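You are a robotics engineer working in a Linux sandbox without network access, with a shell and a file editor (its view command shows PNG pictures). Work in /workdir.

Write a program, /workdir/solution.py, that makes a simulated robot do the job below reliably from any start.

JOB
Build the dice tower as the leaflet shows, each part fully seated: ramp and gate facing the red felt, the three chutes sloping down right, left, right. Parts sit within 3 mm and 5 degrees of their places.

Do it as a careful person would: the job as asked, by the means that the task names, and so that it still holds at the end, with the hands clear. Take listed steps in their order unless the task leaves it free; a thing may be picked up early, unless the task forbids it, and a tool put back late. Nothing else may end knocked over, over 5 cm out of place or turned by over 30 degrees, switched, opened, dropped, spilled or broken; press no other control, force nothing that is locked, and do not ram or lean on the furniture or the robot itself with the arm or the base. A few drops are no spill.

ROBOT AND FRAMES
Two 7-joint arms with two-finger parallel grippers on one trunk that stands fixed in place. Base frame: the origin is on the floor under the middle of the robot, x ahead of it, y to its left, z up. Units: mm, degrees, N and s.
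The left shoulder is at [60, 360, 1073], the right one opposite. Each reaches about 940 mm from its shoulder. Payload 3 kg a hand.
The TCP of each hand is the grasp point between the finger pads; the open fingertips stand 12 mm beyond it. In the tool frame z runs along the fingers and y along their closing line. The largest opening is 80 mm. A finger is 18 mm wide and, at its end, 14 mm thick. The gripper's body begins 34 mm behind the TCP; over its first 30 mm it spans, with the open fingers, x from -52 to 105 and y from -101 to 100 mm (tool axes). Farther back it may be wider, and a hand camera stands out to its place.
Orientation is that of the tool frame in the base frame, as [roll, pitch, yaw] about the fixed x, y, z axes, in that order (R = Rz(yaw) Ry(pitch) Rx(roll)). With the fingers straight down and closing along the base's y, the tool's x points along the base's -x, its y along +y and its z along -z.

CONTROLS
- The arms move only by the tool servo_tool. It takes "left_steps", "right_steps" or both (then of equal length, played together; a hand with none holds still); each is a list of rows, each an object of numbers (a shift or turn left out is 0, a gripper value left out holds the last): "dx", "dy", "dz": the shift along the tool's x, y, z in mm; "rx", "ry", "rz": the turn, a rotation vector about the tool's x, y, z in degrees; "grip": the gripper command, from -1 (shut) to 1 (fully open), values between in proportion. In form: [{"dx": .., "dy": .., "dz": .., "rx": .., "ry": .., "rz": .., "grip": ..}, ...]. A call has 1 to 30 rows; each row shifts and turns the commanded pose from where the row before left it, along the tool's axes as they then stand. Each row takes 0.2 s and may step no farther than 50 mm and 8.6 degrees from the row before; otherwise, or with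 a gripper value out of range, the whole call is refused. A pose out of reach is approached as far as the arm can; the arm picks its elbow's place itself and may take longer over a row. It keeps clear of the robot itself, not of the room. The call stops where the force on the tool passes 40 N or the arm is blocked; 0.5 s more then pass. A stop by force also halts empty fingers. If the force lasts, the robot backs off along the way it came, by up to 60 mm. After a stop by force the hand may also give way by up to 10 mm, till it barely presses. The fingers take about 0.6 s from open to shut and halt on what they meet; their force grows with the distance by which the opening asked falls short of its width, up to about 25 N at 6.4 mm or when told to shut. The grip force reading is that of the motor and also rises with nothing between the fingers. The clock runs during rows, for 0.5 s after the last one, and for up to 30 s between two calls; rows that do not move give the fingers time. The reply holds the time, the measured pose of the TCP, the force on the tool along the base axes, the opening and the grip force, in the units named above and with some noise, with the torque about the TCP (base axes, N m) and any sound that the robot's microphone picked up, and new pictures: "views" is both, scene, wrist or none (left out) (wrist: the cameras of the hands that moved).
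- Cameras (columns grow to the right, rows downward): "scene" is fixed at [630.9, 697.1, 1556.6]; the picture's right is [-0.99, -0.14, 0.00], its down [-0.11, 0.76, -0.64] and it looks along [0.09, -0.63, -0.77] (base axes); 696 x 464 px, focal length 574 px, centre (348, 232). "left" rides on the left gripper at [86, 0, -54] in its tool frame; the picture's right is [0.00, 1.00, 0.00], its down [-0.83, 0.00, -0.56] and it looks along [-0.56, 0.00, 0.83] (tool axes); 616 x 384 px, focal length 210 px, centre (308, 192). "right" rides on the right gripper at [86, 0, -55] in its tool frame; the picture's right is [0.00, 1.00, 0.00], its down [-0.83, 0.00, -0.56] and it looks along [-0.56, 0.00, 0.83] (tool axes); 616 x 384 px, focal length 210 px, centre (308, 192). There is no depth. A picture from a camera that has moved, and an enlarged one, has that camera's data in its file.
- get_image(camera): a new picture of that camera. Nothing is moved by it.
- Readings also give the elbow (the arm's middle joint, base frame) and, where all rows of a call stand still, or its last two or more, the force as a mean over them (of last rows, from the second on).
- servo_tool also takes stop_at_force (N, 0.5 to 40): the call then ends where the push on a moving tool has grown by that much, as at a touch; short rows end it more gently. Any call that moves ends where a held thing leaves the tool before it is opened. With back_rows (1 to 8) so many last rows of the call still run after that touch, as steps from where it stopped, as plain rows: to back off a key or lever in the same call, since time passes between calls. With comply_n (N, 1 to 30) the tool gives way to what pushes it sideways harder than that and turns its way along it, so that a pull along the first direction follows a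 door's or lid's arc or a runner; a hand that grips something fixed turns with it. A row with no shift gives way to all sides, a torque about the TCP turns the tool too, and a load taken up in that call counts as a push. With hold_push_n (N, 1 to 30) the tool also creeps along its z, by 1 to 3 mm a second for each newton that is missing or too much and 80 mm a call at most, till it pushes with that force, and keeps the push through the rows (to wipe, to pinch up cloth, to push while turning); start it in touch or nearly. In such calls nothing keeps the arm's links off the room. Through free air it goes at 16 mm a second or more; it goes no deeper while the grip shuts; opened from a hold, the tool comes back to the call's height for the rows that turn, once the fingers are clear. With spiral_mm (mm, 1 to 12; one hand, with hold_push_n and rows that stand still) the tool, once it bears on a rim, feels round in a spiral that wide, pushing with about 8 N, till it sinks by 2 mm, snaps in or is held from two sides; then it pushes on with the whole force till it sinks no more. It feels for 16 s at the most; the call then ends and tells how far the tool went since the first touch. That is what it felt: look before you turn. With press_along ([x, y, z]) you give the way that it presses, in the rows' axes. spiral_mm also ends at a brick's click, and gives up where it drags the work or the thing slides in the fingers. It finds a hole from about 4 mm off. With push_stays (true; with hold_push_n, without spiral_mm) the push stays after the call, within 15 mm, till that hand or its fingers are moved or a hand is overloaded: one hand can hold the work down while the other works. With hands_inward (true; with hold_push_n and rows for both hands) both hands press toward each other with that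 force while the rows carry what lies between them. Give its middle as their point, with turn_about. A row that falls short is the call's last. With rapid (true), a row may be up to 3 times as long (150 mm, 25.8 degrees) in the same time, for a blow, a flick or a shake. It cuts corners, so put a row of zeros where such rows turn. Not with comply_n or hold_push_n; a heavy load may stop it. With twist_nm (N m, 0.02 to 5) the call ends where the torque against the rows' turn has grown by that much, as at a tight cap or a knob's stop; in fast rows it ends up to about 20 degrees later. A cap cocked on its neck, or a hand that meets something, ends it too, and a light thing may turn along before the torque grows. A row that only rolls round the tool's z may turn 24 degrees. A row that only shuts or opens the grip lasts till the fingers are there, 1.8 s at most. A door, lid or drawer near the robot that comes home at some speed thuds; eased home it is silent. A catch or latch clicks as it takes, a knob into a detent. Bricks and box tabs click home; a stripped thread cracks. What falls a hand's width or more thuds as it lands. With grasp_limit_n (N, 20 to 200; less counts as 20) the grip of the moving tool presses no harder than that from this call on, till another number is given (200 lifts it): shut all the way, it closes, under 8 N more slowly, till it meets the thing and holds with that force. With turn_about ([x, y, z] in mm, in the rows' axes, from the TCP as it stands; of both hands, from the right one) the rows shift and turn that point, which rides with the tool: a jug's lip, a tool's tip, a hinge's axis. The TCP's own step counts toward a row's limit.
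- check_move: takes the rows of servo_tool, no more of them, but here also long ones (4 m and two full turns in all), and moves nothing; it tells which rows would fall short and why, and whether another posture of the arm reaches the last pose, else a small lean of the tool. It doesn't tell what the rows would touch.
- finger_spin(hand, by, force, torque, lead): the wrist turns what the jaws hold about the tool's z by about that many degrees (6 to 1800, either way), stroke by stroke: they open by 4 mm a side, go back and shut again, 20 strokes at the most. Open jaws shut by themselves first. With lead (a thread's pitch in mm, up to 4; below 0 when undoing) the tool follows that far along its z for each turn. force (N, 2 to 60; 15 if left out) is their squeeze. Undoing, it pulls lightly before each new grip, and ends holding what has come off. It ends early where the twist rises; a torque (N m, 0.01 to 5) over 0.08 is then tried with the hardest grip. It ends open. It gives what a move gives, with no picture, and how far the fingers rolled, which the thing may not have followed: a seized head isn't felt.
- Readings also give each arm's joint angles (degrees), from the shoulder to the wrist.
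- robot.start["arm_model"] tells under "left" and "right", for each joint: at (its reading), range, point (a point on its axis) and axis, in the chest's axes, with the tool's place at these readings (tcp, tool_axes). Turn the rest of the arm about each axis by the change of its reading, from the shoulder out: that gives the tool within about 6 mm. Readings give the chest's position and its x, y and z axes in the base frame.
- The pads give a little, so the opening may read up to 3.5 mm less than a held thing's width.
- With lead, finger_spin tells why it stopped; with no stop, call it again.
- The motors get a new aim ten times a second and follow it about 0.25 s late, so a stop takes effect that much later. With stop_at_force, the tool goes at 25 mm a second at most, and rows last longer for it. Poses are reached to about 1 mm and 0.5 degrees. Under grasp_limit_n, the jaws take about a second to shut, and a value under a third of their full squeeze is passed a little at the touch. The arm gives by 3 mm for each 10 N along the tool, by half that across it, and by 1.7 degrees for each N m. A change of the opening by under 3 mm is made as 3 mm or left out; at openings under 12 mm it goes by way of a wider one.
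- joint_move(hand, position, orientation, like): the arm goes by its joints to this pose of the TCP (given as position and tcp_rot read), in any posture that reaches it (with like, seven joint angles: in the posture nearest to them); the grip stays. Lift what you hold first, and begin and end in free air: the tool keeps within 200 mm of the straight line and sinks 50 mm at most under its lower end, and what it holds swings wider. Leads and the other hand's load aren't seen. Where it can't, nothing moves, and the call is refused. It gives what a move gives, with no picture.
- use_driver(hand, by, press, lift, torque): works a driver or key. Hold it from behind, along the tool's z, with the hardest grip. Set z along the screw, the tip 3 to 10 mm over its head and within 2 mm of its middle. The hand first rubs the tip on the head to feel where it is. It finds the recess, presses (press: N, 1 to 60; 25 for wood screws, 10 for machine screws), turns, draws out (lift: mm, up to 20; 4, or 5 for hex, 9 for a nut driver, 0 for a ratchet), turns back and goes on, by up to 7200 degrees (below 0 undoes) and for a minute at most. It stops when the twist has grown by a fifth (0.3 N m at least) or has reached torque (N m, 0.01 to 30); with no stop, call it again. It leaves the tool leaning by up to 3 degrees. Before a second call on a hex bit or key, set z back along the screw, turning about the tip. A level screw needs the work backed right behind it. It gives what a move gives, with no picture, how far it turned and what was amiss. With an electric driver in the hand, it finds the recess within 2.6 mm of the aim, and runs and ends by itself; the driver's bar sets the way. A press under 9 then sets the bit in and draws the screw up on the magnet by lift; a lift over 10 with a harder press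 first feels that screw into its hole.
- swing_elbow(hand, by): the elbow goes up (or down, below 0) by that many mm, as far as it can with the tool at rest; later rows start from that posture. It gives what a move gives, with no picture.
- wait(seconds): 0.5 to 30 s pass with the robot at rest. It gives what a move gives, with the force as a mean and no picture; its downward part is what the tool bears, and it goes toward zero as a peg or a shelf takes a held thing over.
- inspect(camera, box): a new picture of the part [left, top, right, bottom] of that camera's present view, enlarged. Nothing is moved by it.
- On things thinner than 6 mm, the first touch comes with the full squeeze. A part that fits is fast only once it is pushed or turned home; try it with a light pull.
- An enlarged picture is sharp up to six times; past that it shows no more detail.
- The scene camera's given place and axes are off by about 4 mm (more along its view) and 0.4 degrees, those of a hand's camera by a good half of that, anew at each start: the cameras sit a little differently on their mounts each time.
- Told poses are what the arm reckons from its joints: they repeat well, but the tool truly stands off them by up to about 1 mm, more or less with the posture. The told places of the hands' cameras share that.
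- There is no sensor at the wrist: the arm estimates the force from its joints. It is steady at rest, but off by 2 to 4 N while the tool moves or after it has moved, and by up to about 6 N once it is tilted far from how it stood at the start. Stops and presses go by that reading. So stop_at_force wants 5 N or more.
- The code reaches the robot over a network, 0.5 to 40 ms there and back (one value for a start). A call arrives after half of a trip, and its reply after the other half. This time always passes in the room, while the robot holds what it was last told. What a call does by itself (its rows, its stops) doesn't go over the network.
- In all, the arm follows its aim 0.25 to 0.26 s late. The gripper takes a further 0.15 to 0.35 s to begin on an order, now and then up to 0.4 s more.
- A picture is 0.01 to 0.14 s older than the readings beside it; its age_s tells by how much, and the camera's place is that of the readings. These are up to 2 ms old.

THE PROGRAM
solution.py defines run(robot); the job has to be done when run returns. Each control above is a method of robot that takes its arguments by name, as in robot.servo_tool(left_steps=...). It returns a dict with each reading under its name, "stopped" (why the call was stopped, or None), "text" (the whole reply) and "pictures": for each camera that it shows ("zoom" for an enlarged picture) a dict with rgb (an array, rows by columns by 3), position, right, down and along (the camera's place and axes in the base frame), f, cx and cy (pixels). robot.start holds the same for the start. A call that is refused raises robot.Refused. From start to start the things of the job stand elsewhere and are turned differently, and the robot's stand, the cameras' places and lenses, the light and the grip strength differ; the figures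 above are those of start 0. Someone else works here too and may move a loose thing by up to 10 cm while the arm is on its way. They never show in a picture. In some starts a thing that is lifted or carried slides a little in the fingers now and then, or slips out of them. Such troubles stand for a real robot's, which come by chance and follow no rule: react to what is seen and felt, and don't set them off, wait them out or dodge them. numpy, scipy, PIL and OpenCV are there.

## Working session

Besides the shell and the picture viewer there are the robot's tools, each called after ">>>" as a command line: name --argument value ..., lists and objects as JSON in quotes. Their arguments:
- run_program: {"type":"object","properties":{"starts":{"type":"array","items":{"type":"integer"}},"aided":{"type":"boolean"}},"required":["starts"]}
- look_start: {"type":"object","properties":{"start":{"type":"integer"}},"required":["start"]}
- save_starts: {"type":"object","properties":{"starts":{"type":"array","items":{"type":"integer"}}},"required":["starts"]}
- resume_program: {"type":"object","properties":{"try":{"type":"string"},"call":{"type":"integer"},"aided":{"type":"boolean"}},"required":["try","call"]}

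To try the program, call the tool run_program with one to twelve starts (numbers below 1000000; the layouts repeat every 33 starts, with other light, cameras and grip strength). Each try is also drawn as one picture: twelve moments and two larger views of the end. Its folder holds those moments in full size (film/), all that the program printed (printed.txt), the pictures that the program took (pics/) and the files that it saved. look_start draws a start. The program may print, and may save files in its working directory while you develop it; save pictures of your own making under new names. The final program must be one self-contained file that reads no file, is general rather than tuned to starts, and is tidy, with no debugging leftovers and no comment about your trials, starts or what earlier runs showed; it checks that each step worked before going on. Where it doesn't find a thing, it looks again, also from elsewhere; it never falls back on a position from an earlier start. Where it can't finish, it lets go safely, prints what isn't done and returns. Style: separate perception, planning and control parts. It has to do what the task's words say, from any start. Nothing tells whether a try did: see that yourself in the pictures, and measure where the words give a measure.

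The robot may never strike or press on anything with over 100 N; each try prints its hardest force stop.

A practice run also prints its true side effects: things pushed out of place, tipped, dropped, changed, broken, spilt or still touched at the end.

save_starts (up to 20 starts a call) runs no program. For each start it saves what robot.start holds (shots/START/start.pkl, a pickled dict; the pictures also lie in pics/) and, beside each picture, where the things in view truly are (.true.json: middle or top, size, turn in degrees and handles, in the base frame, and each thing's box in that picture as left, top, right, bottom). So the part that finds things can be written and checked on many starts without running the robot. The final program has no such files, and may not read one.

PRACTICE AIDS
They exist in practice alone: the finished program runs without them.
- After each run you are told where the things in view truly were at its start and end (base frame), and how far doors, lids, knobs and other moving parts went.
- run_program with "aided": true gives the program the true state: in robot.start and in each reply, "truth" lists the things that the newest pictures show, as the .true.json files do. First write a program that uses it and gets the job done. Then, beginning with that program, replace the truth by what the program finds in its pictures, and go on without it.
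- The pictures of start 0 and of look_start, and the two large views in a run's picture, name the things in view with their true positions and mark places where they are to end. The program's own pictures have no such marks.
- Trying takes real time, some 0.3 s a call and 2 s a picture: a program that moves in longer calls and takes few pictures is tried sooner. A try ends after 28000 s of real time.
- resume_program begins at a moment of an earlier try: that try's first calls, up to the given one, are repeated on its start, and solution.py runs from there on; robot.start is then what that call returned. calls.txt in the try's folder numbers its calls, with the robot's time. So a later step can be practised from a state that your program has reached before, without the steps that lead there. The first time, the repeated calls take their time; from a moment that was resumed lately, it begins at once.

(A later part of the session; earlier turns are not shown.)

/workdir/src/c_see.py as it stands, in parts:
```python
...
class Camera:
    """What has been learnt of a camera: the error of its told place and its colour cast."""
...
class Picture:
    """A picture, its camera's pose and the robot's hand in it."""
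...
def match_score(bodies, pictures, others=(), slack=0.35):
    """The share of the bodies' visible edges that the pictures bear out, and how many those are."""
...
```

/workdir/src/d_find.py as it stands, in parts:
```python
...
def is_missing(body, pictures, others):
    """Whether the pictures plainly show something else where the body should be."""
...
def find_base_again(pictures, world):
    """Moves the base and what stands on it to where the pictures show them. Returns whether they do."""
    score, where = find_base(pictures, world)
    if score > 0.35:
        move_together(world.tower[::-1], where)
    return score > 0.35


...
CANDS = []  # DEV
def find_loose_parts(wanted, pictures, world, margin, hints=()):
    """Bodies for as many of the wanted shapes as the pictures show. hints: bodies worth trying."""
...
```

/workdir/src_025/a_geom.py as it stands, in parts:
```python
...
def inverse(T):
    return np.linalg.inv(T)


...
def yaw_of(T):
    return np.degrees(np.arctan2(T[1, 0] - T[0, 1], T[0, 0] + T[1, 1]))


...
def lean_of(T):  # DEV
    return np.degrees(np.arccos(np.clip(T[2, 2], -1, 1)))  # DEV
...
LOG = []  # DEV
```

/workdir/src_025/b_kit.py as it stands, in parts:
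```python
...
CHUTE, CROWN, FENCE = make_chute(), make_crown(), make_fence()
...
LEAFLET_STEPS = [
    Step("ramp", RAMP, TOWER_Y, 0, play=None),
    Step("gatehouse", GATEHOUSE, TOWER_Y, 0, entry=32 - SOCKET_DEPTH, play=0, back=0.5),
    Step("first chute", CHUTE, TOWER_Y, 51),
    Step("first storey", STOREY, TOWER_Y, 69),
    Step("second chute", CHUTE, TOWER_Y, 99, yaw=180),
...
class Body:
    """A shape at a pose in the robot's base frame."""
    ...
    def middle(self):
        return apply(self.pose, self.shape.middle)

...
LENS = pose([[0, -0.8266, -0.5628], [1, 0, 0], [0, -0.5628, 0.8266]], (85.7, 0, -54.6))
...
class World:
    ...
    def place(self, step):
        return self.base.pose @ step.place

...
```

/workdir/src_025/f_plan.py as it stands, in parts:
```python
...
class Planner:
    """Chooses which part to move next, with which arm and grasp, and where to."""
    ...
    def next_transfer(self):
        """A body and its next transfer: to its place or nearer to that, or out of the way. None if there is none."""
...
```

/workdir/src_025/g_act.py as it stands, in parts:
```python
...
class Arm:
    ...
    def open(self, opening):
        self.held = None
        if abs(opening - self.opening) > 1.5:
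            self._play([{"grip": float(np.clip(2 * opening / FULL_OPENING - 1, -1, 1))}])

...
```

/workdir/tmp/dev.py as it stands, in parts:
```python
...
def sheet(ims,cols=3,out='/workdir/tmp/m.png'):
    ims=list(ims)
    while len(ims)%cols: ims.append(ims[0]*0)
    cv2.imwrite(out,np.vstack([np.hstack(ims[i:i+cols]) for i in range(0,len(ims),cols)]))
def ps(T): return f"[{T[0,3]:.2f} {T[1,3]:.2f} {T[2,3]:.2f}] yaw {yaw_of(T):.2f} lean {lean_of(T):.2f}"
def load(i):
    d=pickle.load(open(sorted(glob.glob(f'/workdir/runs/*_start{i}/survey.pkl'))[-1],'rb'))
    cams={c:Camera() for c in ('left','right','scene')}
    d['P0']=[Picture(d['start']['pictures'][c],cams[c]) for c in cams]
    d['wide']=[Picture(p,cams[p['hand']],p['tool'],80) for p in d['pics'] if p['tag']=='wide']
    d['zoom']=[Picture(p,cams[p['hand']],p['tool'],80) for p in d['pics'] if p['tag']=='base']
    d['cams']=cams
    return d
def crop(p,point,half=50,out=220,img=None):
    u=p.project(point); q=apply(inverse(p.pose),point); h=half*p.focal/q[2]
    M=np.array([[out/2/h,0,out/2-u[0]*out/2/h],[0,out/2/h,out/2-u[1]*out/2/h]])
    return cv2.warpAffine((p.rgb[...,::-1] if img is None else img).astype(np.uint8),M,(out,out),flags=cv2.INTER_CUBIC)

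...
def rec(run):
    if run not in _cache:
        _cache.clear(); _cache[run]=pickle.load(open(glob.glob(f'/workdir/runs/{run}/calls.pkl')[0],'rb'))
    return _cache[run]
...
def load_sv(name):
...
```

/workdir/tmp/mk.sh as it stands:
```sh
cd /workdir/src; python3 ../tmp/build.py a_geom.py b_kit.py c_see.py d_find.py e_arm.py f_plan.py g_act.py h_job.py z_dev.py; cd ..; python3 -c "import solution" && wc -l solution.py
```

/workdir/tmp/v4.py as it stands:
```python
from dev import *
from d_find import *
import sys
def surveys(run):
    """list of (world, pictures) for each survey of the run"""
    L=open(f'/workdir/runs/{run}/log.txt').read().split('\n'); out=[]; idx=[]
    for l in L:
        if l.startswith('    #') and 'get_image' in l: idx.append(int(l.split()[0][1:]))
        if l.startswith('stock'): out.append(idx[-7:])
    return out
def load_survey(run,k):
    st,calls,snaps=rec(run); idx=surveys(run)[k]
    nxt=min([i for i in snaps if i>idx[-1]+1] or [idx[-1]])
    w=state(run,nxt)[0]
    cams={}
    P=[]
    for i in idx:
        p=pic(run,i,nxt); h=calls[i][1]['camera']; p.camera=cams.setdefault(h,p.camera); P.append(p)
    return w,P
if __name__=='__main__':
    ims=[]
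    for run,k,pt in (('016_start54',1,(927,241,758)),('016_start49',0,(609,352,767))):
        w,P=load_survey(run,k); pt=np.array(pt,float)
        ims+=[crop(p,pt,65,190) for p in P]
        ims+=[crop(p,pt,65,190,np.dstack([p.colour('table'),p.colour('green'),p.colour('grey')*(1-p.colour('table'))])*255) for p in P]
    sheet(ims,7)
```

View /workdir/tmp/m.png

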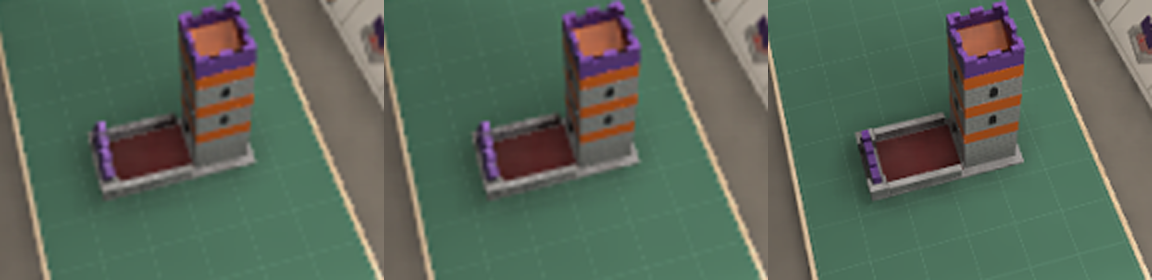

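>>> run_program --starts '[137,143,147,148,149,150,151,152,153,154,155,156]'

```text
start 137: the program ran to its end; ended at 422 s after 266 calls; force stops 0; side effects: none; picture: runs/027_start137/film.png
truly, at the start (base frame, mm): dice tower base middle [716.0, 58.0, 760.0], turned -84.0 degrees; dice ramp middle [624.0, 143.0, 765.0], turned 71.0 degrees; gatehouse middle [827.0, -46.0, 777.0], turned -90.0 degrees; dice chute middle [707.0, 168.0, 761.0], turned -89.0 degrees; tower storey middle [585.0, 249.0, 767.0], turned 171.0 degrees; dice chute middle [675.0, -206.0, 761.0], turned 56.0 degrees; tower storey middle [750.0, 301.0, 767.0], turned 111.0 degrees; dice chute middle [562.0, -22.0, 760.0], turned -6.0 degrees; tower crown middle [730.0, -104.0, 762.0], turned 152.0 degrees; dice fence middle [827.0, 312.0, 763.0], turned 141.0 degrees; dice tower work board middle [718.0, 58.0, 744.0], turned -84.0 degrees
truly, at the end (base frame, mm): dice tower base middle [716.0, 58.0, 760.0], turned -84.0 degrees; dice ramp middle [763.0, 62.0, 770.0], turned -85.0 degrees; gatehouse middle [763.0, 63.0, 782.0], turned -84.0 degrees; dice chute middle [763.0, 63.0, 817.0], turned -84.0 degrees; tower storey middle [763.0, 62.0, 841.0], turned 6.0 degrees; dice chute middle [763.0, 62.0, 913.0], turned -85.0 degrees; tower storey middle [763.0, 62.0, 889.0], turned 95.0 degrees; dice chute middle [763.0, 62.0, 865.0], turned 95.0 degrees; tower crown middle [763.0, 62.0, 932.0], turned 5.0 degrees; dice fence middle [643.0, 51.0, 768.0], turned -85.0 degrees

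start 143: the program ran to its end; ended at 403 s after 262 calls; force stops 0; side effects: none; picture: runs/027_start143/film.png
truly, at the start (base frame, mm): dice tower base middle [747.0, 111.0, 760.0], turned -91.0 degrees; dice ramp middle [604.0, 267.0, 765.0], turned -165.0 degrees; gatehouse middle [846.0, -6.0, 777.0], turned -97.0 degrees; dice chute middle [738.0, 219.0, 761.0], turned 66.0 degrees; tower storey middle [849.0, 219.0, 767.0], turned -84.0 degrees; dice chute middle [715.0, -78.0, 761.0], turned -32.0 degrees; tower storey middle [704.0, 403.0, 764.0], turned -49.0 degrees; dice chute middle [615.0, 22.0, 761.0], turned 31.0 degrees; tower crown middle [818.0, -127.0, 762.0], turned 87.0 degrees; dice fence middle [839.0, 360.0, 763.0], turned 81.0 degrees; dice tower work board middle [750.0, 111.0, 744.0], turned -91.0 degrees
truly, at the end (base frame, mm): dice tower base middle [747.0, 111.0, 760.0], turned -91.0 degrees; dice ramp middle [795.0, 110.0, 770.0], turned -91.0 degrees; gatehouse middle [795.0, 110.0, 782.0], turned -91.0 degrees; dice chute middle [795.0, 110.0, 817.0], turned -91.0 degrees; tower storey middle [795.0, 110.0, 889.0], turned -91.0 degrees; dice chute middle [795.0, 110.0, 913.0], turned -91.0 degrees; tower storey middle [794.0, 110.0, 841.0], turned 179.0 degrees; dice chute middle [795.0, 110.0, 865.0], turned 89.0 degrees; tower crown middle [795.0, 110.0, 932.0], turned -1.0 degrees; dice fence middle [675.0, 112.0, 768.0], turned 89.0 degrees

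start 147: the program ran to its end; ended at 494 s after 308 calls; force stops 0; side effects: none; picture: runs/027_start147/film.png
truly, at the start (base frame, mm): dice tower base middle [715.0, 56.0, 760.0], turned -85.0 degrees; dice ramp middle [629.0, 169.0, 765.0], turned 43.0 degrees; gatehouse middle [681.0, -178.0, 777.0], turned 67.0 degrees; dice chute middle [708.0, 143.0, 761.0], turned -92.0 degrees; tower storey middle [561.0, 53.0, 767.0], turned 144.0 degrees; dice chute middle [799.0, -147.0, 761.0], turned -173.0 degrees; tower storey middle [555.0, 284.0, 767.0], turned 54.0 degrees; dice chute middle [559.0, -68.0, 760.0], turned 142.0 degrees; tower crown middle [712.0, -78.0, 762.0], turned 148.0 degrees; dice fence middle [839.0, 287.0, 763.0], turned 147.0 degrees; dice tower work board middle [718.0, 56.0, 744.0], turned -85.0 degrees
truly, at the end (base frame, mm): dice tower base middle [716.0, 56.0, 760.0], turned -85.0 degrees; dice ramp middle [763.0, 60.0, 770.0], turned -86.0 degrees; gatehouse middle [763.0, 60.0, 782.0], turned -85.0 degrees; dice chute middle [762.0, 59.0, 913.0], turned -86.0 degrees; tower storey middle [763.0, 59.0, 841.0], turned 4.0 degrees; dice chute middle [762.0, 59.0, 865.0], turned 94.0 degrees; tower storey middle [762.0, 59.0, 889.0], turned -86.0 degrees; dice chute middle [763.0, 60.0, 817.0], turned -85.0 degrees; tower crown middle [762.0, 59.0, 932.0], turned 4.0 degrees; dice fence middle [643.0, 50.0, 768.0], turned -85.0 degrees
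Looking again: the ramp has been moved

start 148: the program ran to its end; ended at 517 s after 327 calls; force stops 0; side effects: none; picture: runs/027_start148/film.png
truly, at the start (base frame, mm): dice tower base middle [723.0, 85.0, 760.0], turned -92.0 degrees; dice ramp middle [616.0, 262.0, 765.0], turned 152.0 degrees; gatehouse middle [823.0, -158.0, 777.0], turned -174.0 degrees; dice chute middle [737.0, 215.0, 761.0], turned 173.0 degrees; tower storey middle [609.0, 352.0, 767.0], turned -151.0 degrees; dice chute middle [718.0, -125.0, 761.0], turned -88.0 degrees; tower storey middle [577.0, 99.0, 767.0], turned 53.0 degrees; dice chute middle [581.0, -83.0, 761.0], turned -126.0 degrees; tower crown middle [730.0, -215.0, 759.0], turned 131.0 degrees; dice fence middle [809.0, 343.0, 763.0], turned 52.0 degrees; dice tower work board middle [725.0, 85.0, 744.0], turned -92.0 degrees
truly, at the end (base frame, mm): dice tower base middle [723.0, 85.0, 760.0], turned -92.0 degrees; dice ramp middle [770.0, 84.0, 770.0], turned -92.0 degrees; gatehouse middle [770.0, 83.0, 782.0], turned -92.0 degrees; dice chute middle [769.0, 83.0, 865.0], turned 88.0 degrees; tower storey middle [770.0, 83.0, 841.0], turned -2.0 degrees; dice chute middle [770.0, 84.0, 913.0], turned -92.0 degrees; tower storey middle [769.0, 83.0, 889.0], turned -92.0 degrees; dice chute middle [770.0, 84.0, 817.0], turned -92.0 degrees; tower crown middle [770.0, 84.0, 932.0], turned -92.0 degrees; dice fence middle [650.0, 88.0, 768.0], turned 88.0 degrees
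Looking again: the ramp has been moved

start 149: the program ran to its end; ended at 402 s after 263 calls; force stops 0; side effects: none; picture: runs/027_start149/film.png
truly, at the start (base frame, mm): dice tower base middle [718.0, 62.0, 760.0], turned -91.0 degrees; dice ramp middle [577.0, 269.0, 765.0], turned -85.0 degrees; gatehouse middle [669.0, -50.0, 777.0], turned 70.0 degrees; dice chute middle [727.0, 223.0, 761.0], turned -108.0 degrees; tower storey middle [820.0, 170.0, 767.0], turned -84.0 degrees; dice chute middle [733.0, -150.0, 761.0], turned -8.0 degrees; tower storey middle [728.0, 311.0, 767.0], turned -6.0 degrees; dice chute middle [571.0, -13.0, 761.0], turned 25.0 degrees; tower crown middle [848.0, -150.0, 762.0], turned -8.0 degrees; dice fence middle [584.0, 58.0, 763.0], turned -29.0 degrees; dice tower work board middle [721.0, 62.0, 744.0], turned -91.0 degrees
truly, at the end (base frame, mm): dice tower base middle [718.0, 62.0, 760.0], turned -91.0 degrees; dice ramp middle [766.0, 61.0, 770.0], turned -91.0 degrees; gatehouse middle [766.0, 61.0, 782.0], turned -91.0 degrees; dice chute middle [766.0, 61.0, 865.0], turned 89.0 degrees; tower storey middle [766.0, 61.0, 841.0], turned -1.0 degrees; dice chute middle [765.0, 61.0, 913.0], turned -91.0 degrees; tower storey middle [766.0, 61.0, 889.0], turned -91.0 degrees; dice chute middle [766.0, 61.0, 817.0], turned -91.0 degrees; tower crown middle [765.0, 61.0, 932.0], turned -1.0 degrees; dice fence middle [646.0, 63.0, 768.0], turned -91.0 degrees

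start 150: the program ran to its end; ended at 628 s after 425 calls; force stops 0; side effects: none; picture: runs/027_start150/film.png
truly, at the start (base frame, mm): dice tower base middle [712.0, 80.0, 760.0], turned -90.0 degrees; dice ramp middle [546.0, 182.0, 763.0], turned 55.0 degrees; gatehouse middle [813.0, -35.0, 777.0], turned -96.0 degrees; dice chute middle [715.0, 190.0, 761.0], turned -95.0 degrees; tower storey middle [813.0, 190.0, 767.0], turned -83.0 degrees; dice chute middle [721.0, -212.0, 758.0], turned -179.0 degrees; tower storey middle [589.0, 316.0, 767.0], turned -100.0 degrees; dice chute middle [584.0, -85.0, 761.0], turned 163.0 degrees; tower crown middle [699.0, -129.0, 762.0], turned -84.0 degrees; dice fence middle [757.0, 313.0, 763.0], turned -20.0 degrees; dice tower work board middle [715.0, 80.0, 744.0], turned -90.0 degrees
truly, at the end (base frame, mm): dice tower base middle [713.0, 80.0, 760.0], turned -90.0 degrees; dice ramp middle [760.0, 81.0, 770.0], turned -90.0 degrees; gatehouse middle [760.0, 80.0, 782.0], turned -90.0 degrees; dice chute middle [760.0, 80.0, 817.0], turned -90.0 degrees; tower storey middle [760.0, 80.0, 841.0], turned -90.0 degrees; dice chute middle [760.0, 80.0, 913.0], turned -90.0 degrees; tower storey middle [759.0, 80.0, 889.0], turned 90.0 degrees; dice chute middle [759.0, 80.0, 865.0], turned 90.0 degrees; tower crown middle [685.0, 81.0, 774.0], turned -2.0 degrees; dice fence middle [757.0, 313.0, 763.0], turned -20.0 degrees
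Looking again: a part slipped out of the fingers
Looking again: no crown in sight and in reach
Looking again: no ramp in sight and in reach
Looking again: the base is not in sight
Looking again: the base is not in sight
Looking again: the base is not in sight
Not done: ramp, gatehouse, first chute, first storey, second chute, second storey, third chute, crown, fence

start 151: the program ran to its end; ended at 864 s after 524 calls; force stops 0; side effects: none; picture: runs/027_start151/film.png
truly, at the start (base frame, mm): dice tower base middle [732.0, 71.0, 760.0], turned -89.0 degrees; dice ramp middle [572.0, 174.0, 765.0], turned -96.0 degrees; gatehouse middle [835.0, -42.0, 777.0], turned -95.0 degrees; dice chute middle [737.0, 226.0, 761.0], turned -26.0 degrees; tower storey middle [597.0, 318.0, 767.0], turned 97.0 degrees; dice chute middle [744.0, -76.0, 761.0], turned 174.0 degrees; tower storey middle [577.0, 51.0, 767.0], turned 116.0 degrees; dice chute middle [601.0, -40.0, 761.0], turned -76.0 degrees; tower crown middle [828.0, -183.0, 762.0], turned -3.0 degrees; dice fence middle [809.0, 301.0, 763.0], turned -20.0 degrees; dice tower work board middle [734.0, 71.0, 744.0], turned -89.0 degrees
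truly, at the end (base frame, mm): dice tower base middle [732.0, 71.0, 760.0], turned -89.0 degrees; dice ramp middle [779.0, 73.0, 770.0], turned -89.0 degrees; gatehouse middle [779.0, 72.0, 782.0], turned -89.0 degrees; dice chute middle [779.0, 72.0, 817.0], turned -89.0 degrees; tower storey middle [779.0, 72.0, 841.0], turned -89.0 degrees; dice chute middle [778.0, 72.0, 913.0], turned -89.0 degrees; tower storey middle [778.0, 72.0, 889.0], turned 1.0 degrees; dice chute middle [778.0, 72.0, 865.0], turned 91.0 degrees; tower crown middle [959.0, 63.0, 768.0], turned 1.0 degrees; dice fence middle [809.0, 301.0, 763.0], turned -20.0 degrees
Looking again: a part slipped out of the fingers
Looking again: a part slipped out of the fingers
Looking again: a part slipped out of the fingers
Looking again: no crown in sight and in reach
Looking again: no crown in sight and in reach
Looking again: no crown in sight and in reach
Looking again: no crown in sight and in reach
Looking again: no crown in sight and in reach
Not done: crown, fence

start 152: the program ran to its end; ended at 457 s after 299 calls; force stops 0; side effects: none; picture: runs/027_start152/film.png
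truly, at the start (base frame, mm): dice tower base middle [723.0, 71.0, 760.0], turned -90.0 degrees; dice ramp middle [594.0, 119.0, 765.0], turned -152.0 degrees; gatehouse middle [813.0, -140.0, 777.0], turned 108.0 degrees; dice chute middle [718.0, 192.0, 761.0], turned -52.0 degrees; tower storey middle [841.0, 278.0, 767.0], turned -115.0 degrees; dice chute middle [671.0, -181.0, 761.0], turned 113.0 degrees; tower storey middle [570.0, 274.0, 767.0], turned -124.0 degrees; dice chute middle [564.0, -120.0, 761.0], turned 37.0 degrees; tower crown middle [731.0, -34.0, 762.0], turned 18.0 degrees; dice fence middle [832.0, 340.0, 763.0], turned 173.0 degrees; dice tower work board middle [725.0, 71.0, 744.0], turned -90.0 degrees
truly, at the end (base frame, mm): dice tower base middle [723.0, 71.0, 760.0], turned -90.0 degrees; dice ramp middle [770.0, 71.0, 770.0], turned -90.0 degrees; gatehouse middle [770.0, 71.0, 782.0], turned -90.0 degrees; dice chute middle [770.0, 71.0, 913.0], turned -90.0 degrees; tower storey middle [770.0, 71.0, 889.0], turned -90.0 degrees; dice chute middle [770.0, 71.0, 865.0], turned 90.0 degrees; tower storey middle [770.0, 71.0, 841.0], turned 90.0 degrees; dice chute middle [770.0, 71.0, 817.0], turned -90.0 degrees; tower crown middle [770.0, 72.0, 932.0], turned -90.0 degrees; dice fence middle [650.0, 72.0, 768.0], turned 90.0 degrees

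start 153: the program ran to its end; ended at 501 s after 319 calls; force stops 0; side effects: none; picture: runs/027_start153/film.png
truly, at the start (base frame, mm): dice tower base middle [721.0, 79.0, 760.0], turned -85.0 degrees; dice ramp middle [542.0, 208.0, 763.0], turned -16.0 degrees; gatehouse middle [700.0, -137.0, 777.0], turned -43.0 degrees; dice chute middle [714.0, 189.0, 761.0], turned -90.0 degrees; tower storey middle [588.0, 20.0, 767.0], turned -168.0 degrees; dice chute middle [799.0, -137.0, 761.0], turned 146.0 degrees; tower storey middle [871.0, 299.0, 766.0], turned 73.0 degrees; dice chute middle [605.0, -120.0, 761.0], turned -175.0 degrees; tower crown middle [734.0, -35.0, 762.0], turned -80.0 degrees; dice fence middle [691.0, 278.0, 763.0], turned -123.0 degrees; dice tower work board middle [724.0, 79.0, 744.0], turned -85.0 degrees
truly, at the end (base frame, mm): dice tower base middle [722.0, 79.0, 760.0], turned -85.0 degrees; dice ramp middle [770.0, 83.0, 770.0], turned -85.0 degrees; gatehouse middle [770.0, 83.0, 782.0], turned -85.0 degrees; dice chute middle [770.0, 83.0, 817.0], turned -85.0 degrees; tower storey middle [770.0, 83.0, 841.0], turned -85.0 degrees; dice chute middle [770.0, 82.0, 913.0], turned -85.0 degrees; tower storey middle [770.0, 83.0, 889.0], turned 5.0 degrees; dice chute middle [770.0, 83.0, 865.0], turned 95.0 degrees; tower crown middle [770.0, 82.0, 932.0], turned -176.0 degrees; dice fence middle [650.0, 73.0, 768.0], turned -85.0 degrees
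Looking again: the chute has been moved

start 154: the program ran to its end; ended at 494 s after 324 calls; force stops 0; side effects: none; picture: runs/027_start154/film.png
truly, at the start (base frame, mm): dice tower base middle [712.0, 80.0, 760.0], turned -90.0 degrees; dice ramp middle [597.0, 199.0, 765.0], turned 9.0 degrees; gatehouse middle [760.0, -215.0, 774.0], turned -24.0 degrees; dice chute middle [684.0, 208.0, 761.0], turned -179.0 degrees; tower storey middle [842.0, 286.0, 767.0], turned -10.0 degrees; dice chute middle [715.0, -130.0, 761.0], turned -86.0 degrees; tower storey middle [719.0, 316.0, 767.0], turned 115.0 degrees; dice chute middle [567.0, -11.0, 761.0], turned -34.0 degrees; tower crown middle [690.0, -19.0, 762.0], turned 22.0 degrees; dice fence middle [641.0, 340.0, 763.0], turned -26.0 degrees; dice tower work board middle [715.0, 80.0, 744.0], turned -90.0 degrees
truly, at the end (base frame, mm): dice tower base middle [712.0, 79.0, 760.0], turned -90.0 degrees; dice ramp middle [760.0, 79.0, 770.0], turned -90.0 degrees; gatehouse middle [760.0, 79.0, 782.0], turned -90.0 degrees; dice chute middle [759.0, 79.0, 817.0], turned -90.0 degrees; tower storey middle [760.0, 80.0, 889.0], turned 0.0 degrees; dice chute middle [760.0, 80.0, 913.0], turned -90.0 degrees; tower storey middle [760.0, 79.0, 841.0], turned -180.0 degrees; dice chute middle [760.0, 79.0, 865.0], turned 90.0 degrees; tower crown middle [760.0, 80.0, 932.0], turned -90.0 degrees; dice fence middle [639.0, 79.0, 768.0], turned -90.0 degrees
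Looking again: the fingers didn't get hold of the crown

start 155: the program ran to its end; ended at 837 s after 481 calls; force stops 0; side effects: none; picture: runs/027_start155/film.png
truly, at the start (base frame, mm): dice tower base middle [726.0, 66.0, 760.0], turned -89.0 degrees; dice ramp middle [614.0, 225.0, 765.0], turned 176.0 degrees; gatehouse middle [719.0, -105.0, 777.0], turned -98.0 degrees; dice chute middle [726.0, 176.0, 761.0], turned -94.0 degrees; tower storey middle [723.0, 253.0, 767.0], turned -173.0 degrees; dice chute middle [704.0, -204.0, 761.0], turned 3.0 degrees; tower storey middle [825.0, 306.0, 767.0], turned 39.0 degrees; dice chute middle [618.0, -78.0, 761.0], turned 27.0 degrees; tower crown middle [822.0, -160.0, 762.0], turned 101.0 degrees; dice fence middle [544.0, 100.0, 749.0], turned 55.0 degrees; dice tower work board middle [728.0, 66.0, 744.0], turned -89.0 degrees
truly, at the end (base frame, mm): dice tower base middle [725.0, 66.0, 760.0], turned -89.0 degrees; dice ramp middle [772.0, 67.0, 770.0], turned -89.0 degrees; gatehouse middle [772.0, 67.0, 782.0], turned -89.0 degrees; dice chute middle [771.0, 67.0, 913.0], turned -89.0 degrees; tower storey middle [771.0, 67.0, 889.0], turned 91.0 degrees; dice chute middle [771.0, 67.0, 865.0], turned 91.0 degrees; tower storey middle [772.0, 68.0, 841.0], turned 1.0 degrees; dice chute middle [772.0, 67.0, 817.0], turned -89.0 degrees; tower crown middle [771.0, 67.0, 932.0], turned 92.0 degrees; dice fence middle [652.0, 64.0, 768.0], turned 91.0 degrees
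Looking again: a part slipped out of the fingers
Looking again: a part slipped out of the fingers
Looking again: a part slipped out of the fingers

start 156: the program ran to its end; ended at 422 s after 267 calls; force stops 0; side effects: none; picture: runs/027_start156/film.png
truly, at the start (base frame, mm): dice tower base middle [739.0, 81.0, 760.0], turned -91.0 degrees; dice ramp middle [570.0, 166.0, 763.0], turned 49.0 degrees; gatehouse middle [839.0, -35.0, 777.0], turned -97.0 degrees; dice chute middle [719.0, 198.0, 761.0], turned -179.0 degrees; tower storey middle [642.0, 325.0, 767.0], turned 127.0 degrees; dice chute middle [739.0, -174.0, 761.0], turned -177.0 degrees; tower storey middle [848.0, 305.0, 767.0], turned 154.0 degrees; dice chute middle [607.0, -67.0, 761.0], turned -177.0 degrees; tower crown middle [729.0, -47.0, 762.0], turned -5.0 degrees; dice fence middle [735.0, 286.0, 763.0], turned 22.0 degrees; dice tower work board middle [742.0, 81.0, 744.0], turned -91.0 degrees
truly, at the end (base frame, mm): dice tower base middle [739.0, 81.0, 760.0], turned -91.0 degrees; dice ramp middle [786.0, 80.0, 770.0], turned -91.0 degrees; gatehouse middle [786.0, 80.0, 782.0], turned -91.0 degrees; dice chute middle [786.0, 80.0, 817.0], turned -91.0 degrees; tower storey middle [786.0, 80.0, 841.0], turned -91.0 degrees; dice chute middle [786.0, 80.0, 913.0], turned -91.0 degrees; tower storey middle [786.0, 80.0, 889.0], turned 179.0 degrees; dice chute middle [786.0, 80.0, 865.0], turned 89.0 degrees; tower crown middle [786.0, 80.0, 932.0], turned -91.0 degrees; dice fence middle [666.0, 82.0, 768.0], turned 89.0 degrees
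```

```bash
cd /workdir; sort -n tmp/memlog.txt | head -1; pkill -f MemAvailable; md5sum solution.py; cd runs/027_start150; sed -n '225,425p' calls.txt | awk '{printf "%s:%s:%s ",$1,int($2),substr($4,1,3)}' | fold -w 220; echo; ls pics | grep png | tail -62 | tr '\n' ' '; cat pics/$(ls pics | grep json | tail -1)
```

```text
1507
c4bea9478ddc8674176d612ede235229  solution.py
225:348:che 226:351:ser 227:351:che 228:353:ser 229:354:ser 230:354:che 231:357:ser 232:357:get 233:357:che 234:361:ser 235:361:get 236:362:che 237:366:ser 238:366:get 239:373:che 240:374:ser 241:374:che 242:380:ser 243:
380:get 244:380:che 245:384:ser 246:384:get 247:384:che 248:389:ser 249:389:get 250:389:che 251:392:ser 252:392:get 253:392:che 254:397:ser 255:397:get 256:397:che 257:400:ser 258:400:get 259:401:swi 260:401:che 261:404:
ser 262:404:che 263:405:ser 264:405:che 265:408:ser 266:408:get 267:408:che 268:412:ser 269:412:get 270:412:che 271:416:ser 272:416:get 273:416:che 274:421:ser 275:426:ser 276:432:ser 277:432:get 278:432:che 279:436:ser 
280:436:get 281:436:che 282:440:ser 283:440:get 284:440:che 285:444:ser 286:444:get 287:464:che 288:465:ser 289:465:che 290:470:ser 291:470:get 292:470:che 293:473:ser 294:473:get 295:473:che 296:476:ser 297:476:get 298:
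477:che 299:482:ser 300:482:get 301:482:che 302:485:ser 303:485:get 304:485:che 305:489:ser 306:489:get 307:489:che 308:492:ser 309:492:get 310:492:che 311:496:ser 312:496:che 313:498:ser 314:498:che 315:501:ser 316:501:
get 317:501:che 318:504:ser 319:504:get 320:504:che 321:508:ser 322:508:get 323:508:che 324:510:ser 325:510:get 326:510:che 327:513:ser 328:513:get 329:513:che 330:517:ser 331:517:get 332:518:che 333:519:ser 334:519:che 
335:521:ser 336:521:get 337:521:che 338:525:ser 339:525:get 340:525:che 341:528:ser 342:528:get 343:528:che 344:531:ser 345:531:get 346:531:che 347:534:ser 348:534:get 349:534:che 350:538:ser 351:538:get 352:538:swi 353:
539:che 354:541:ser 355:544:joi 356:544:che 357:545:ser 358:545:che 359:548:ser 360:548:get 361:548:che 362:551:ser 363:551:get 364:551:che 365:554:ser 366:554:get 367:554:che 368:560:ser 369:560:get 370:560:che 371:563:
ser 372:563:get 373:563:che 374:567:ser 375:567:get 376:567:che 377:570:ser 378:570:get 379:571:che 380:572:ser 381:572:che 382:576:ser 383:576:get 384:576:che 385:580:ser 386:580:get 387:580:che 388:583:ser 389:583:get 
390:583:che 391:589:ser 392:589:get 393:589:che 394:592:ser 395:592:get 396:592:che 397:596:ser 398:596:get 399:596:che 400:598:ser 401:598:get 402:598:che 403:603:ser 404:603:che 405:604:ser 406:604:che 407:607:ser 408:
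607:get 409:607:che 410:611:ser 411:611:get 412:611:che 413:614:ser 414:614:get 415:614:che 416:617:ser 417:617:get 418:617:che 419:620:ser 420:620:get 421:620:che 422:624:ser 423:624:get 424:624:che 425:627:ser 
226_zoom.png 230_zoom.png 232_zoom.png 242_left.png 245_left.png 248_left.png 254_left.png 264_right.png 267_right.png 270_right.png 276_right.png 279_right.png 282_right.png 285_right.png 289_right.png 292_right.png 300_left.png 303_left.png 306_left.png 312_left.png 315_left.png 318_left.png 322_left.png 328_left.png 331_left.png 334_left.png 337_left.png 340_left.png 343_left.png 346_left.png 354_right.png 357_right.png 360_right.png 363_right.png 366_right.png 369_right.png 374_right.png 378_right.png 381_right.png 384_right.png 387_right.png 390_right.png 399_left.png 402_left.png 406_left.png 409_left.png 412_left.png 415_left.png 418_left.png 423_left.png 426_left.png 429_left.png 433_left.png 436_left.png 439_left.png 442_left.png 449_right.png 452_right.png 455_right.png 458_right.png 462_right.png 465_right.png {"position": [408.2, -212.8, 1040.0], "right": [-0.501, 0.8655, 0.0043], "down": [0.7791, 0.4489, 0.4376], "along": [0.3768, 0.2226, -0.8992], "f": 210.0, "cx": 308.0, "cy": 192.0, "age_s": 0.049}
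```

View /workdir/runs/027_start150/film.png

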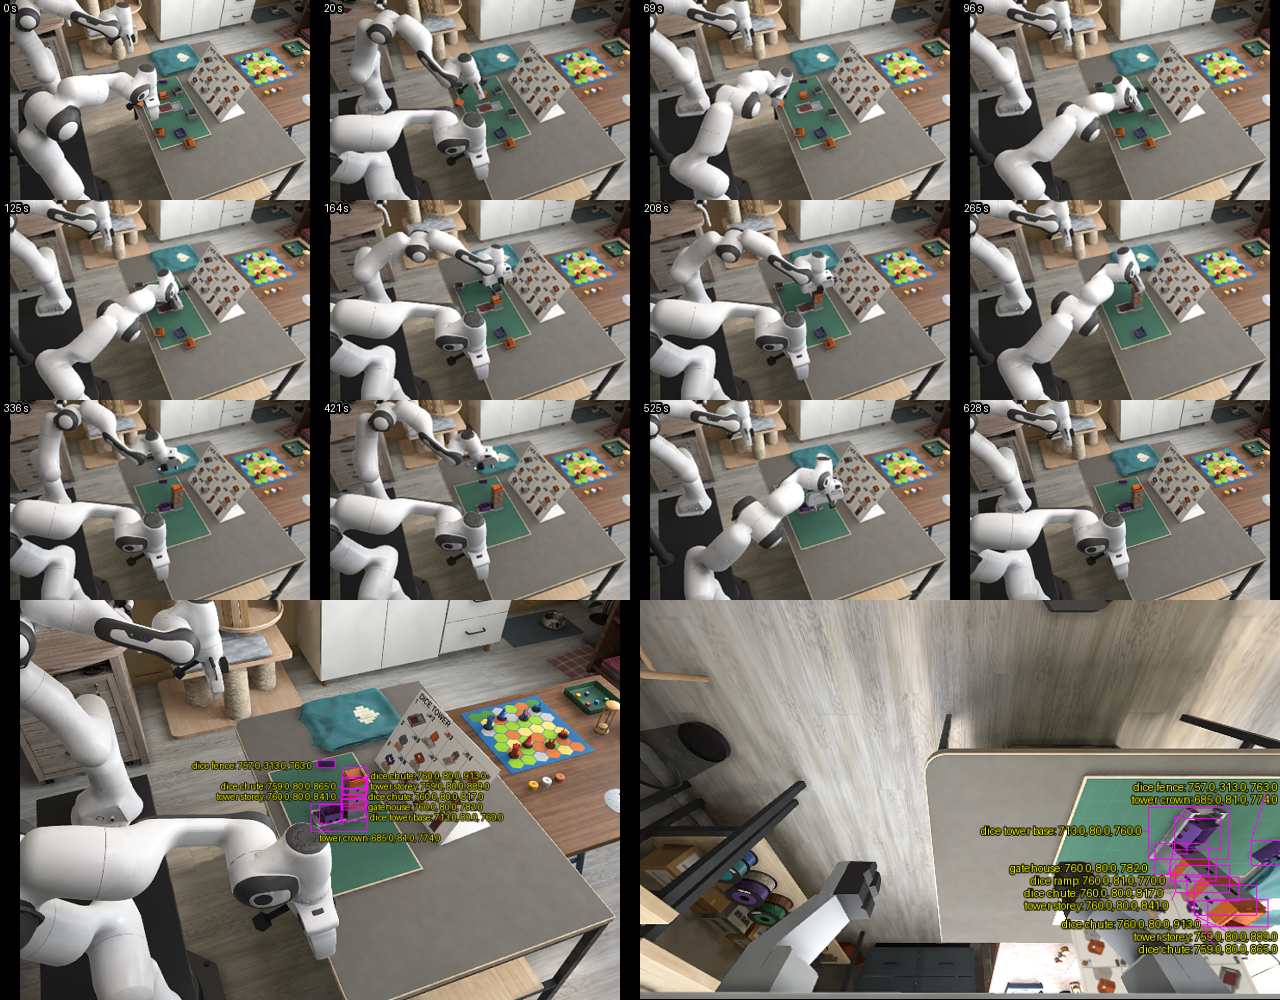

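View /workdir/runs/027_start151/film.png

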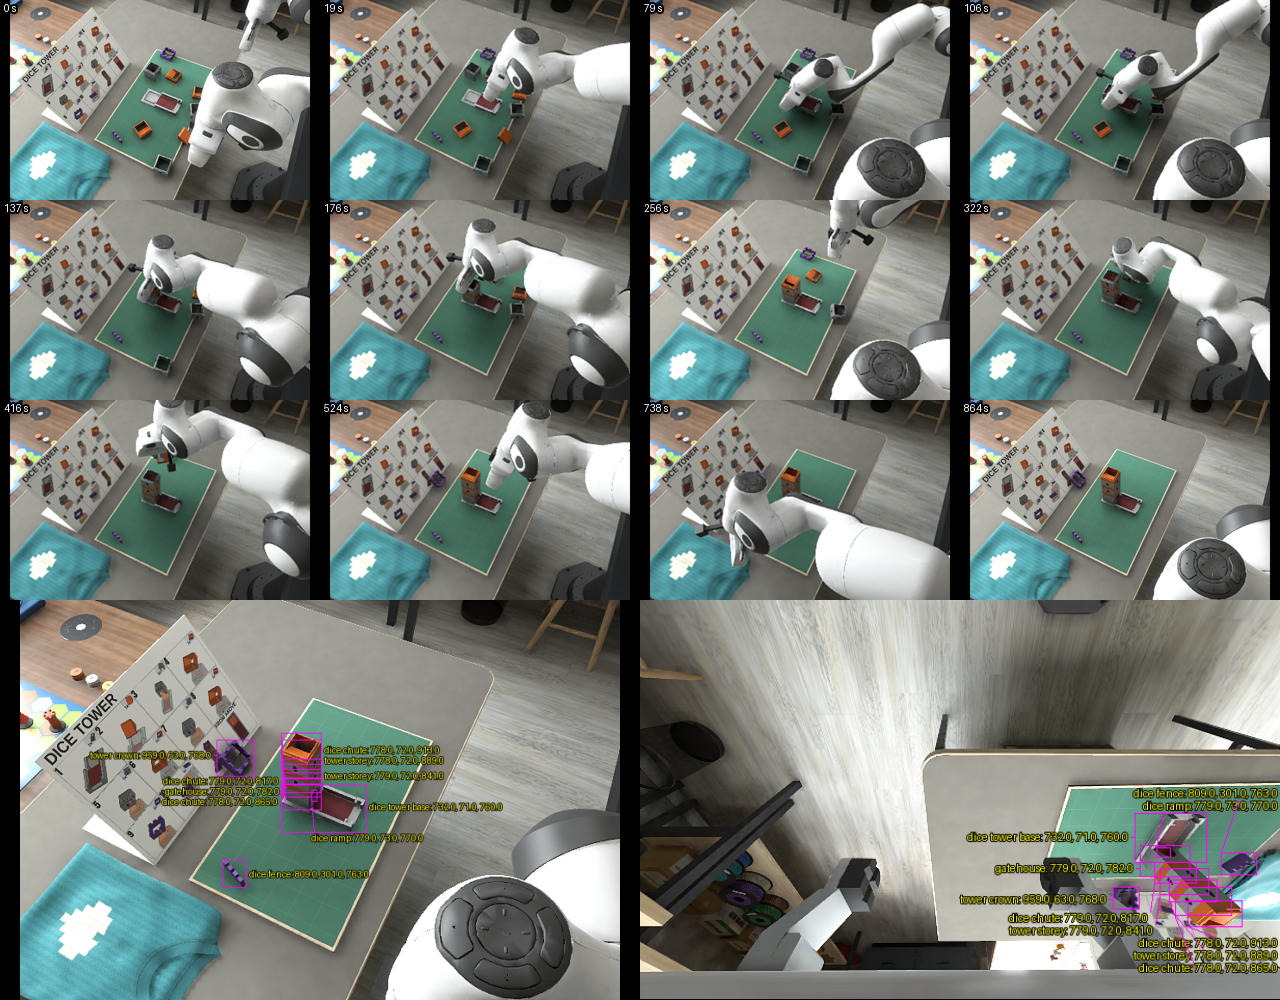

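```bash
cd /workdir; bash tmp/mk.sh; cat tmp/mksv.py | head -30
```

```text
2048 solution.py
from v4 import *
import os,json
def pack_body(x): return None if x is None else (getattr(x.shape,'name',None) or x.shape.blocks,x.pose)
for run in sys.argv[1:]:
    start=int(run.split('start')[1])
    st,calls,snaps=rec(run)
    L=open(f'/workdir/runs/{run}/log.txt').read().split('\n')
    stocks=[l for l in L if l.startswith('stock')]
    for k,idx in enumerate(surveys(run)):
        nb=int(stocks[k].split()[1])
        if nb==9: continue
        nxt=min([i for i in snaps if i>idx[-1]+1] or [idx[-1]])
        s=snaps[nxt]
        if s['base'] is None: continue
        pics=[dict(hand=calls[i][1]['camera'],data=list(calls[i][2]['pictures'].values())[0],tool=snaps[i]['arms'][calls[i][1]['camera']]['tool'],opening=snaps[i]['arms'][calls[i][1]['camera']]['opening']) for i in idx]
        truth=None
        if k==0:
            truth={}
            for f in glob.glob(f'/workdir/shots/{start%33}/pics/*.true.json'):
                for t in json.load(open(f))['things']: truth[(t['name'],tuple(t['centre']))]=t
            truth=[t for t in truth.values() if 'base' not in t['name'] and 'board' not in t['name']]
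        pickle.dump(dict(snap=s,pics=pics,truth=truth),open(f'sv/{run}_{k}.pkl','wb'))
```

>>> run_program --starts '[150,151]'

```text
start 150: the program ran to its end; ended at 509 s after 318 calls; force stops 0; side effects: none; picture: runs/028_start150/film.png
truly, at the start (base frame, mm): dice tower base middle [712.0, 80.0, 760.0], turned -90.0 degrees; dice ramp middle [546.0, 182.0, 763.0], turned 55.0 degrees; gatehouse middle [813.0, -35.0, 777.0], turned -96.0 degrees; dice chute middle [715.0, 190.0, 761.0], turned -95.0 degrees; tower storey middle [813.0, 190.0, 767.0], turned -83.0 degrees; dice chute middle [721.0, -212.0, 758.0], turned -179.0 degrees; tower storey middle [589.0, 316.0, 767.0], turned -100.0 degrees; dice chute middle [584.0, -85.0, 761.0], turned 163.0 degrees; tower crown middle [699.0, -129.0, 762.0], turned -84.0 degrees; dice fence middle [757.0, 313.0, 763.0], turned -20.0 degrees; dice tower work board middle [715.0, 80.0, 744.0], turned -90.0 degrees
truly, at the end (base frame, mm): dice tower base middle [712.0, 80.0, 760.0], turned -90.0 degrees; dice ramp middle [760.0, 80.0, 770.0], turned -90.0 degrees; gatehouse middle [760.0, 80.0, 782.0], turned -90.0 degrees; dice chute middle [760.0, 80.0, 865.0], turned 90.0 degrees; tower storey middle [760.0, 80.0, 841.0], turned -90.0 degrees; dice chute middle [760.0, 80.0, 913.0], turned -90.0 degrees; tower storey middle [760.0, 80.0, 889.0], turned 90.0 degrees; dice chute middle [760.0, 80.0, 817.0], turned -90.0 degrees; tower crown middle [760.0, 81.0, 932.0], turned 0.0 degrees; dice fence middle [639.0, 80.0, 768.0], turned -90.0 degrees
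Looking again: a part slipped out of the fingers

start 151: the program ran to its end; ended at 510 s after 320 calls; force stops 0; side effects: none; picture: runs/028_start151/film.png
truly, at the start (base frame, mm): dice tower base middle [732.0, 71.0, 760.0], turned -89.0 degrees; dice ramp middle [572.0, 174.0, 765.0], turned -96.0 degrees; gatehouse middle [835.0, -42.0, 777.0], turned -95.0 degrees; dice chute middle [737.0, 226.0, 761.0], turned -26.0 degrees; tower storey middle [597.0, 318.0, 767.0], turned 97.0 degrees; dice chute middle [744.0, -76.0, 761.0], turned 174.0 degrees; tower storey middle [577.0, 51.0, 767.0], turned 116.0 degrees; dice chute middle [601.0, -40.0, 761.0], turned -76.0 degrees; tower crown middle [828.0, -183.0, 762.0], turned -3.0 degrees; dice fence middle [809.0, 301.0, 763.0], turned -20.0 degrees; dice tower work board middle [734.0, 71.0, 744.0], turned -89.0 degrees
truly, at the end (base frame, mm): dice tower base middle [732.0, 71.0, 760.0], turned -89.0 degrees; dice ramp middle [779.0, 72.0, 770.0], turned -89.0 degrees; gatehouse middle [779.0, 72.0, 782.0], turned -89.0 degrees; dice chute middle [779.0, 72.0, 817.0], turned -88.0 degrees; tower storey middle [779.0, 72.0, 841.0], turned -89.0 degrees; dice chute middle [778.0, 72.0, 913.0], turned -89.0 degrees; tower storey middle [778.0, 72.0, 889.0], turned 1.0 degrees; dice chute middle [778.0, 72.0, 865.0], turned 91.0 degrees; tower crown middle [778.0, 72.0, 932.0], turned -88.0 degrees; dice fence middle [659.0, 68.0, 768.0], turned 91.0 degrees
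Looking again: a part slipped out of the fingers
```

```bash
cd /workdir/tmp; sed -n '/^def load_sv/,$p' dev.py | tail -4; cat > mksv2.py <<'E'
# rebuild a survey from a clean run's pictures, with the calibration of a DEV run of the same start
from dev import *
import json,os
def mk(name,run,devrun,nbuilt,numbers):
    st,calls,snaps=rec(devrun); s=dict(snaps[max(snaps)]); s['built']=s['built'][:nbuilt]; s['loose']=[]
    pics=[]
    for n in numbers:
        f=glob.glob(f'/workdir/runs/{run}/pics/{n:03d}_*.png')[0]; d=json.load(open(f[:-3]+'json'))
        d={k:np.array(v) if isinstance(v,list) else v for k,v in d.items()}; d['rgb']=cv2.imread(f)[...,::-1].copy()
        p=Picture(d,Camera())
        pics.append(dict(hand=f.split('_')[-1][:-4],data=d,tool=p.told@inverse(LENS),opening=80.))
    pickle.dump(dict(snap=s,pics=pics,truth=None),open(f'sv/{name}.pkl','wb'))
if __name__=='__main__':
    mk('027_start150_1','027_start150','028_start150',7,[242,245,248,254,264,267,270])
    mk('027_start150_2','027_start150','028_start150',7,[276,279,282,285,289,292,300,303,306,312,315,318,322])
E
python mksv2.py; cat > t150.py <<'E'
from dev import *
from f_plan import *
st=rec('028_start150')[0]
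for name in ('027_start150_1','027_start150_2'):
    w,P,_=load_sv(name); print(name,find_base_again(P,w),ps(w.base.pose),LOG[-1])
    coming=[Body(CROWN,w.place(LEAFLET_STEPS[7]))]; LOG.clear()
    print([is_missing(b,P,w.tower+coming) for b in w.built],LOG,[np.round(match_score([b],P,w.tower),2).tolist() for b in w.built])
    w.loose=find_loose_parts([CROWN,FENCE],P,w,120)
    for sc,b in sorted(CANDS,key=lambda c:-c[0])[:6]: print('  %.2f'%sc,b.shape.name,b.middle.round(),'yaw %.0f lean %.0f'%(yaw_of(b.pose),lean_of(b.pose)))
    pl=Planner(st,w); print(pl.next_transfer())
    if name[-1]=='1': sheet([crop(p,np.array([700,80,775.]),70,300) for p in P],4)
E
python t150.py
```

```text
    cams={}
    for h,m in s['arms'].items():
        c=cams[h]=Camera(); c.mount,c.cast,c.table=m['mount'],m['cast'],m['table']
    return w,[Picture(p['data'],cams[p['hand']],p['tool'],p['opening']) for p in d['pics']],d['truth']
027_start150_1 True [713.59 80.88 748.26] yaw -89.92 lean 0.24  base [0.49]
[False, np.False_, np.False_, np.False_, np.False_, np.False_, np.False_] [] [[0.06, 132.42], [0.49, 366.34], [0.79, 219.22], [0.74, 234.88], [0.8, 137.91], [0.66, 150.6], [0.55, 760.54]]
  0.80 fence [758. 314. 762.] yaw 161 lean 1
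  0.77 fence [758. 314. 763.] yaw 161 lean 1
  0.66 crown [686.  81. 772.] yaw -87 lean 162
  0.57 fence [685.  58. 780.] yaw 179 lean 165
  0.57 fence [662.  80. 777.] yaw 95 lean 6
  0.55 fence [711.  82. 776.] yaw 164 lean 173
None
027_start150_2 True [714.03 80.95 748.17] yaw -89.95 lean 0.29  base [0.47]
[np.True_, np.False_, np.False_, np.False_, np.False_, np.False_, np.False_] ['  missing? ramp 110 0.15000000596046448'] [[0.05, 294.71], [0.46, 684.9], [0.74, 381.15], [0.69, 401.91], [0.71, 245.93], [0.59, 227.52], [0.56, 849.96]]
  0.80 fence [758. 314. 762.] yaw 160 lean 1
  0.76 fence [758. 314. 763.] yaw 160 lean 1
  0.53 fence [685.  54. 778.] yaw 0 lean 142
  0.53 fence [684.  56. 783.] yaw -164 lean 168
  0.47 fence [712.  81. 781.] yaw -75 lean 148
  0.33 fence [699.  70. 788.] yaw 38 lean 166
None
```

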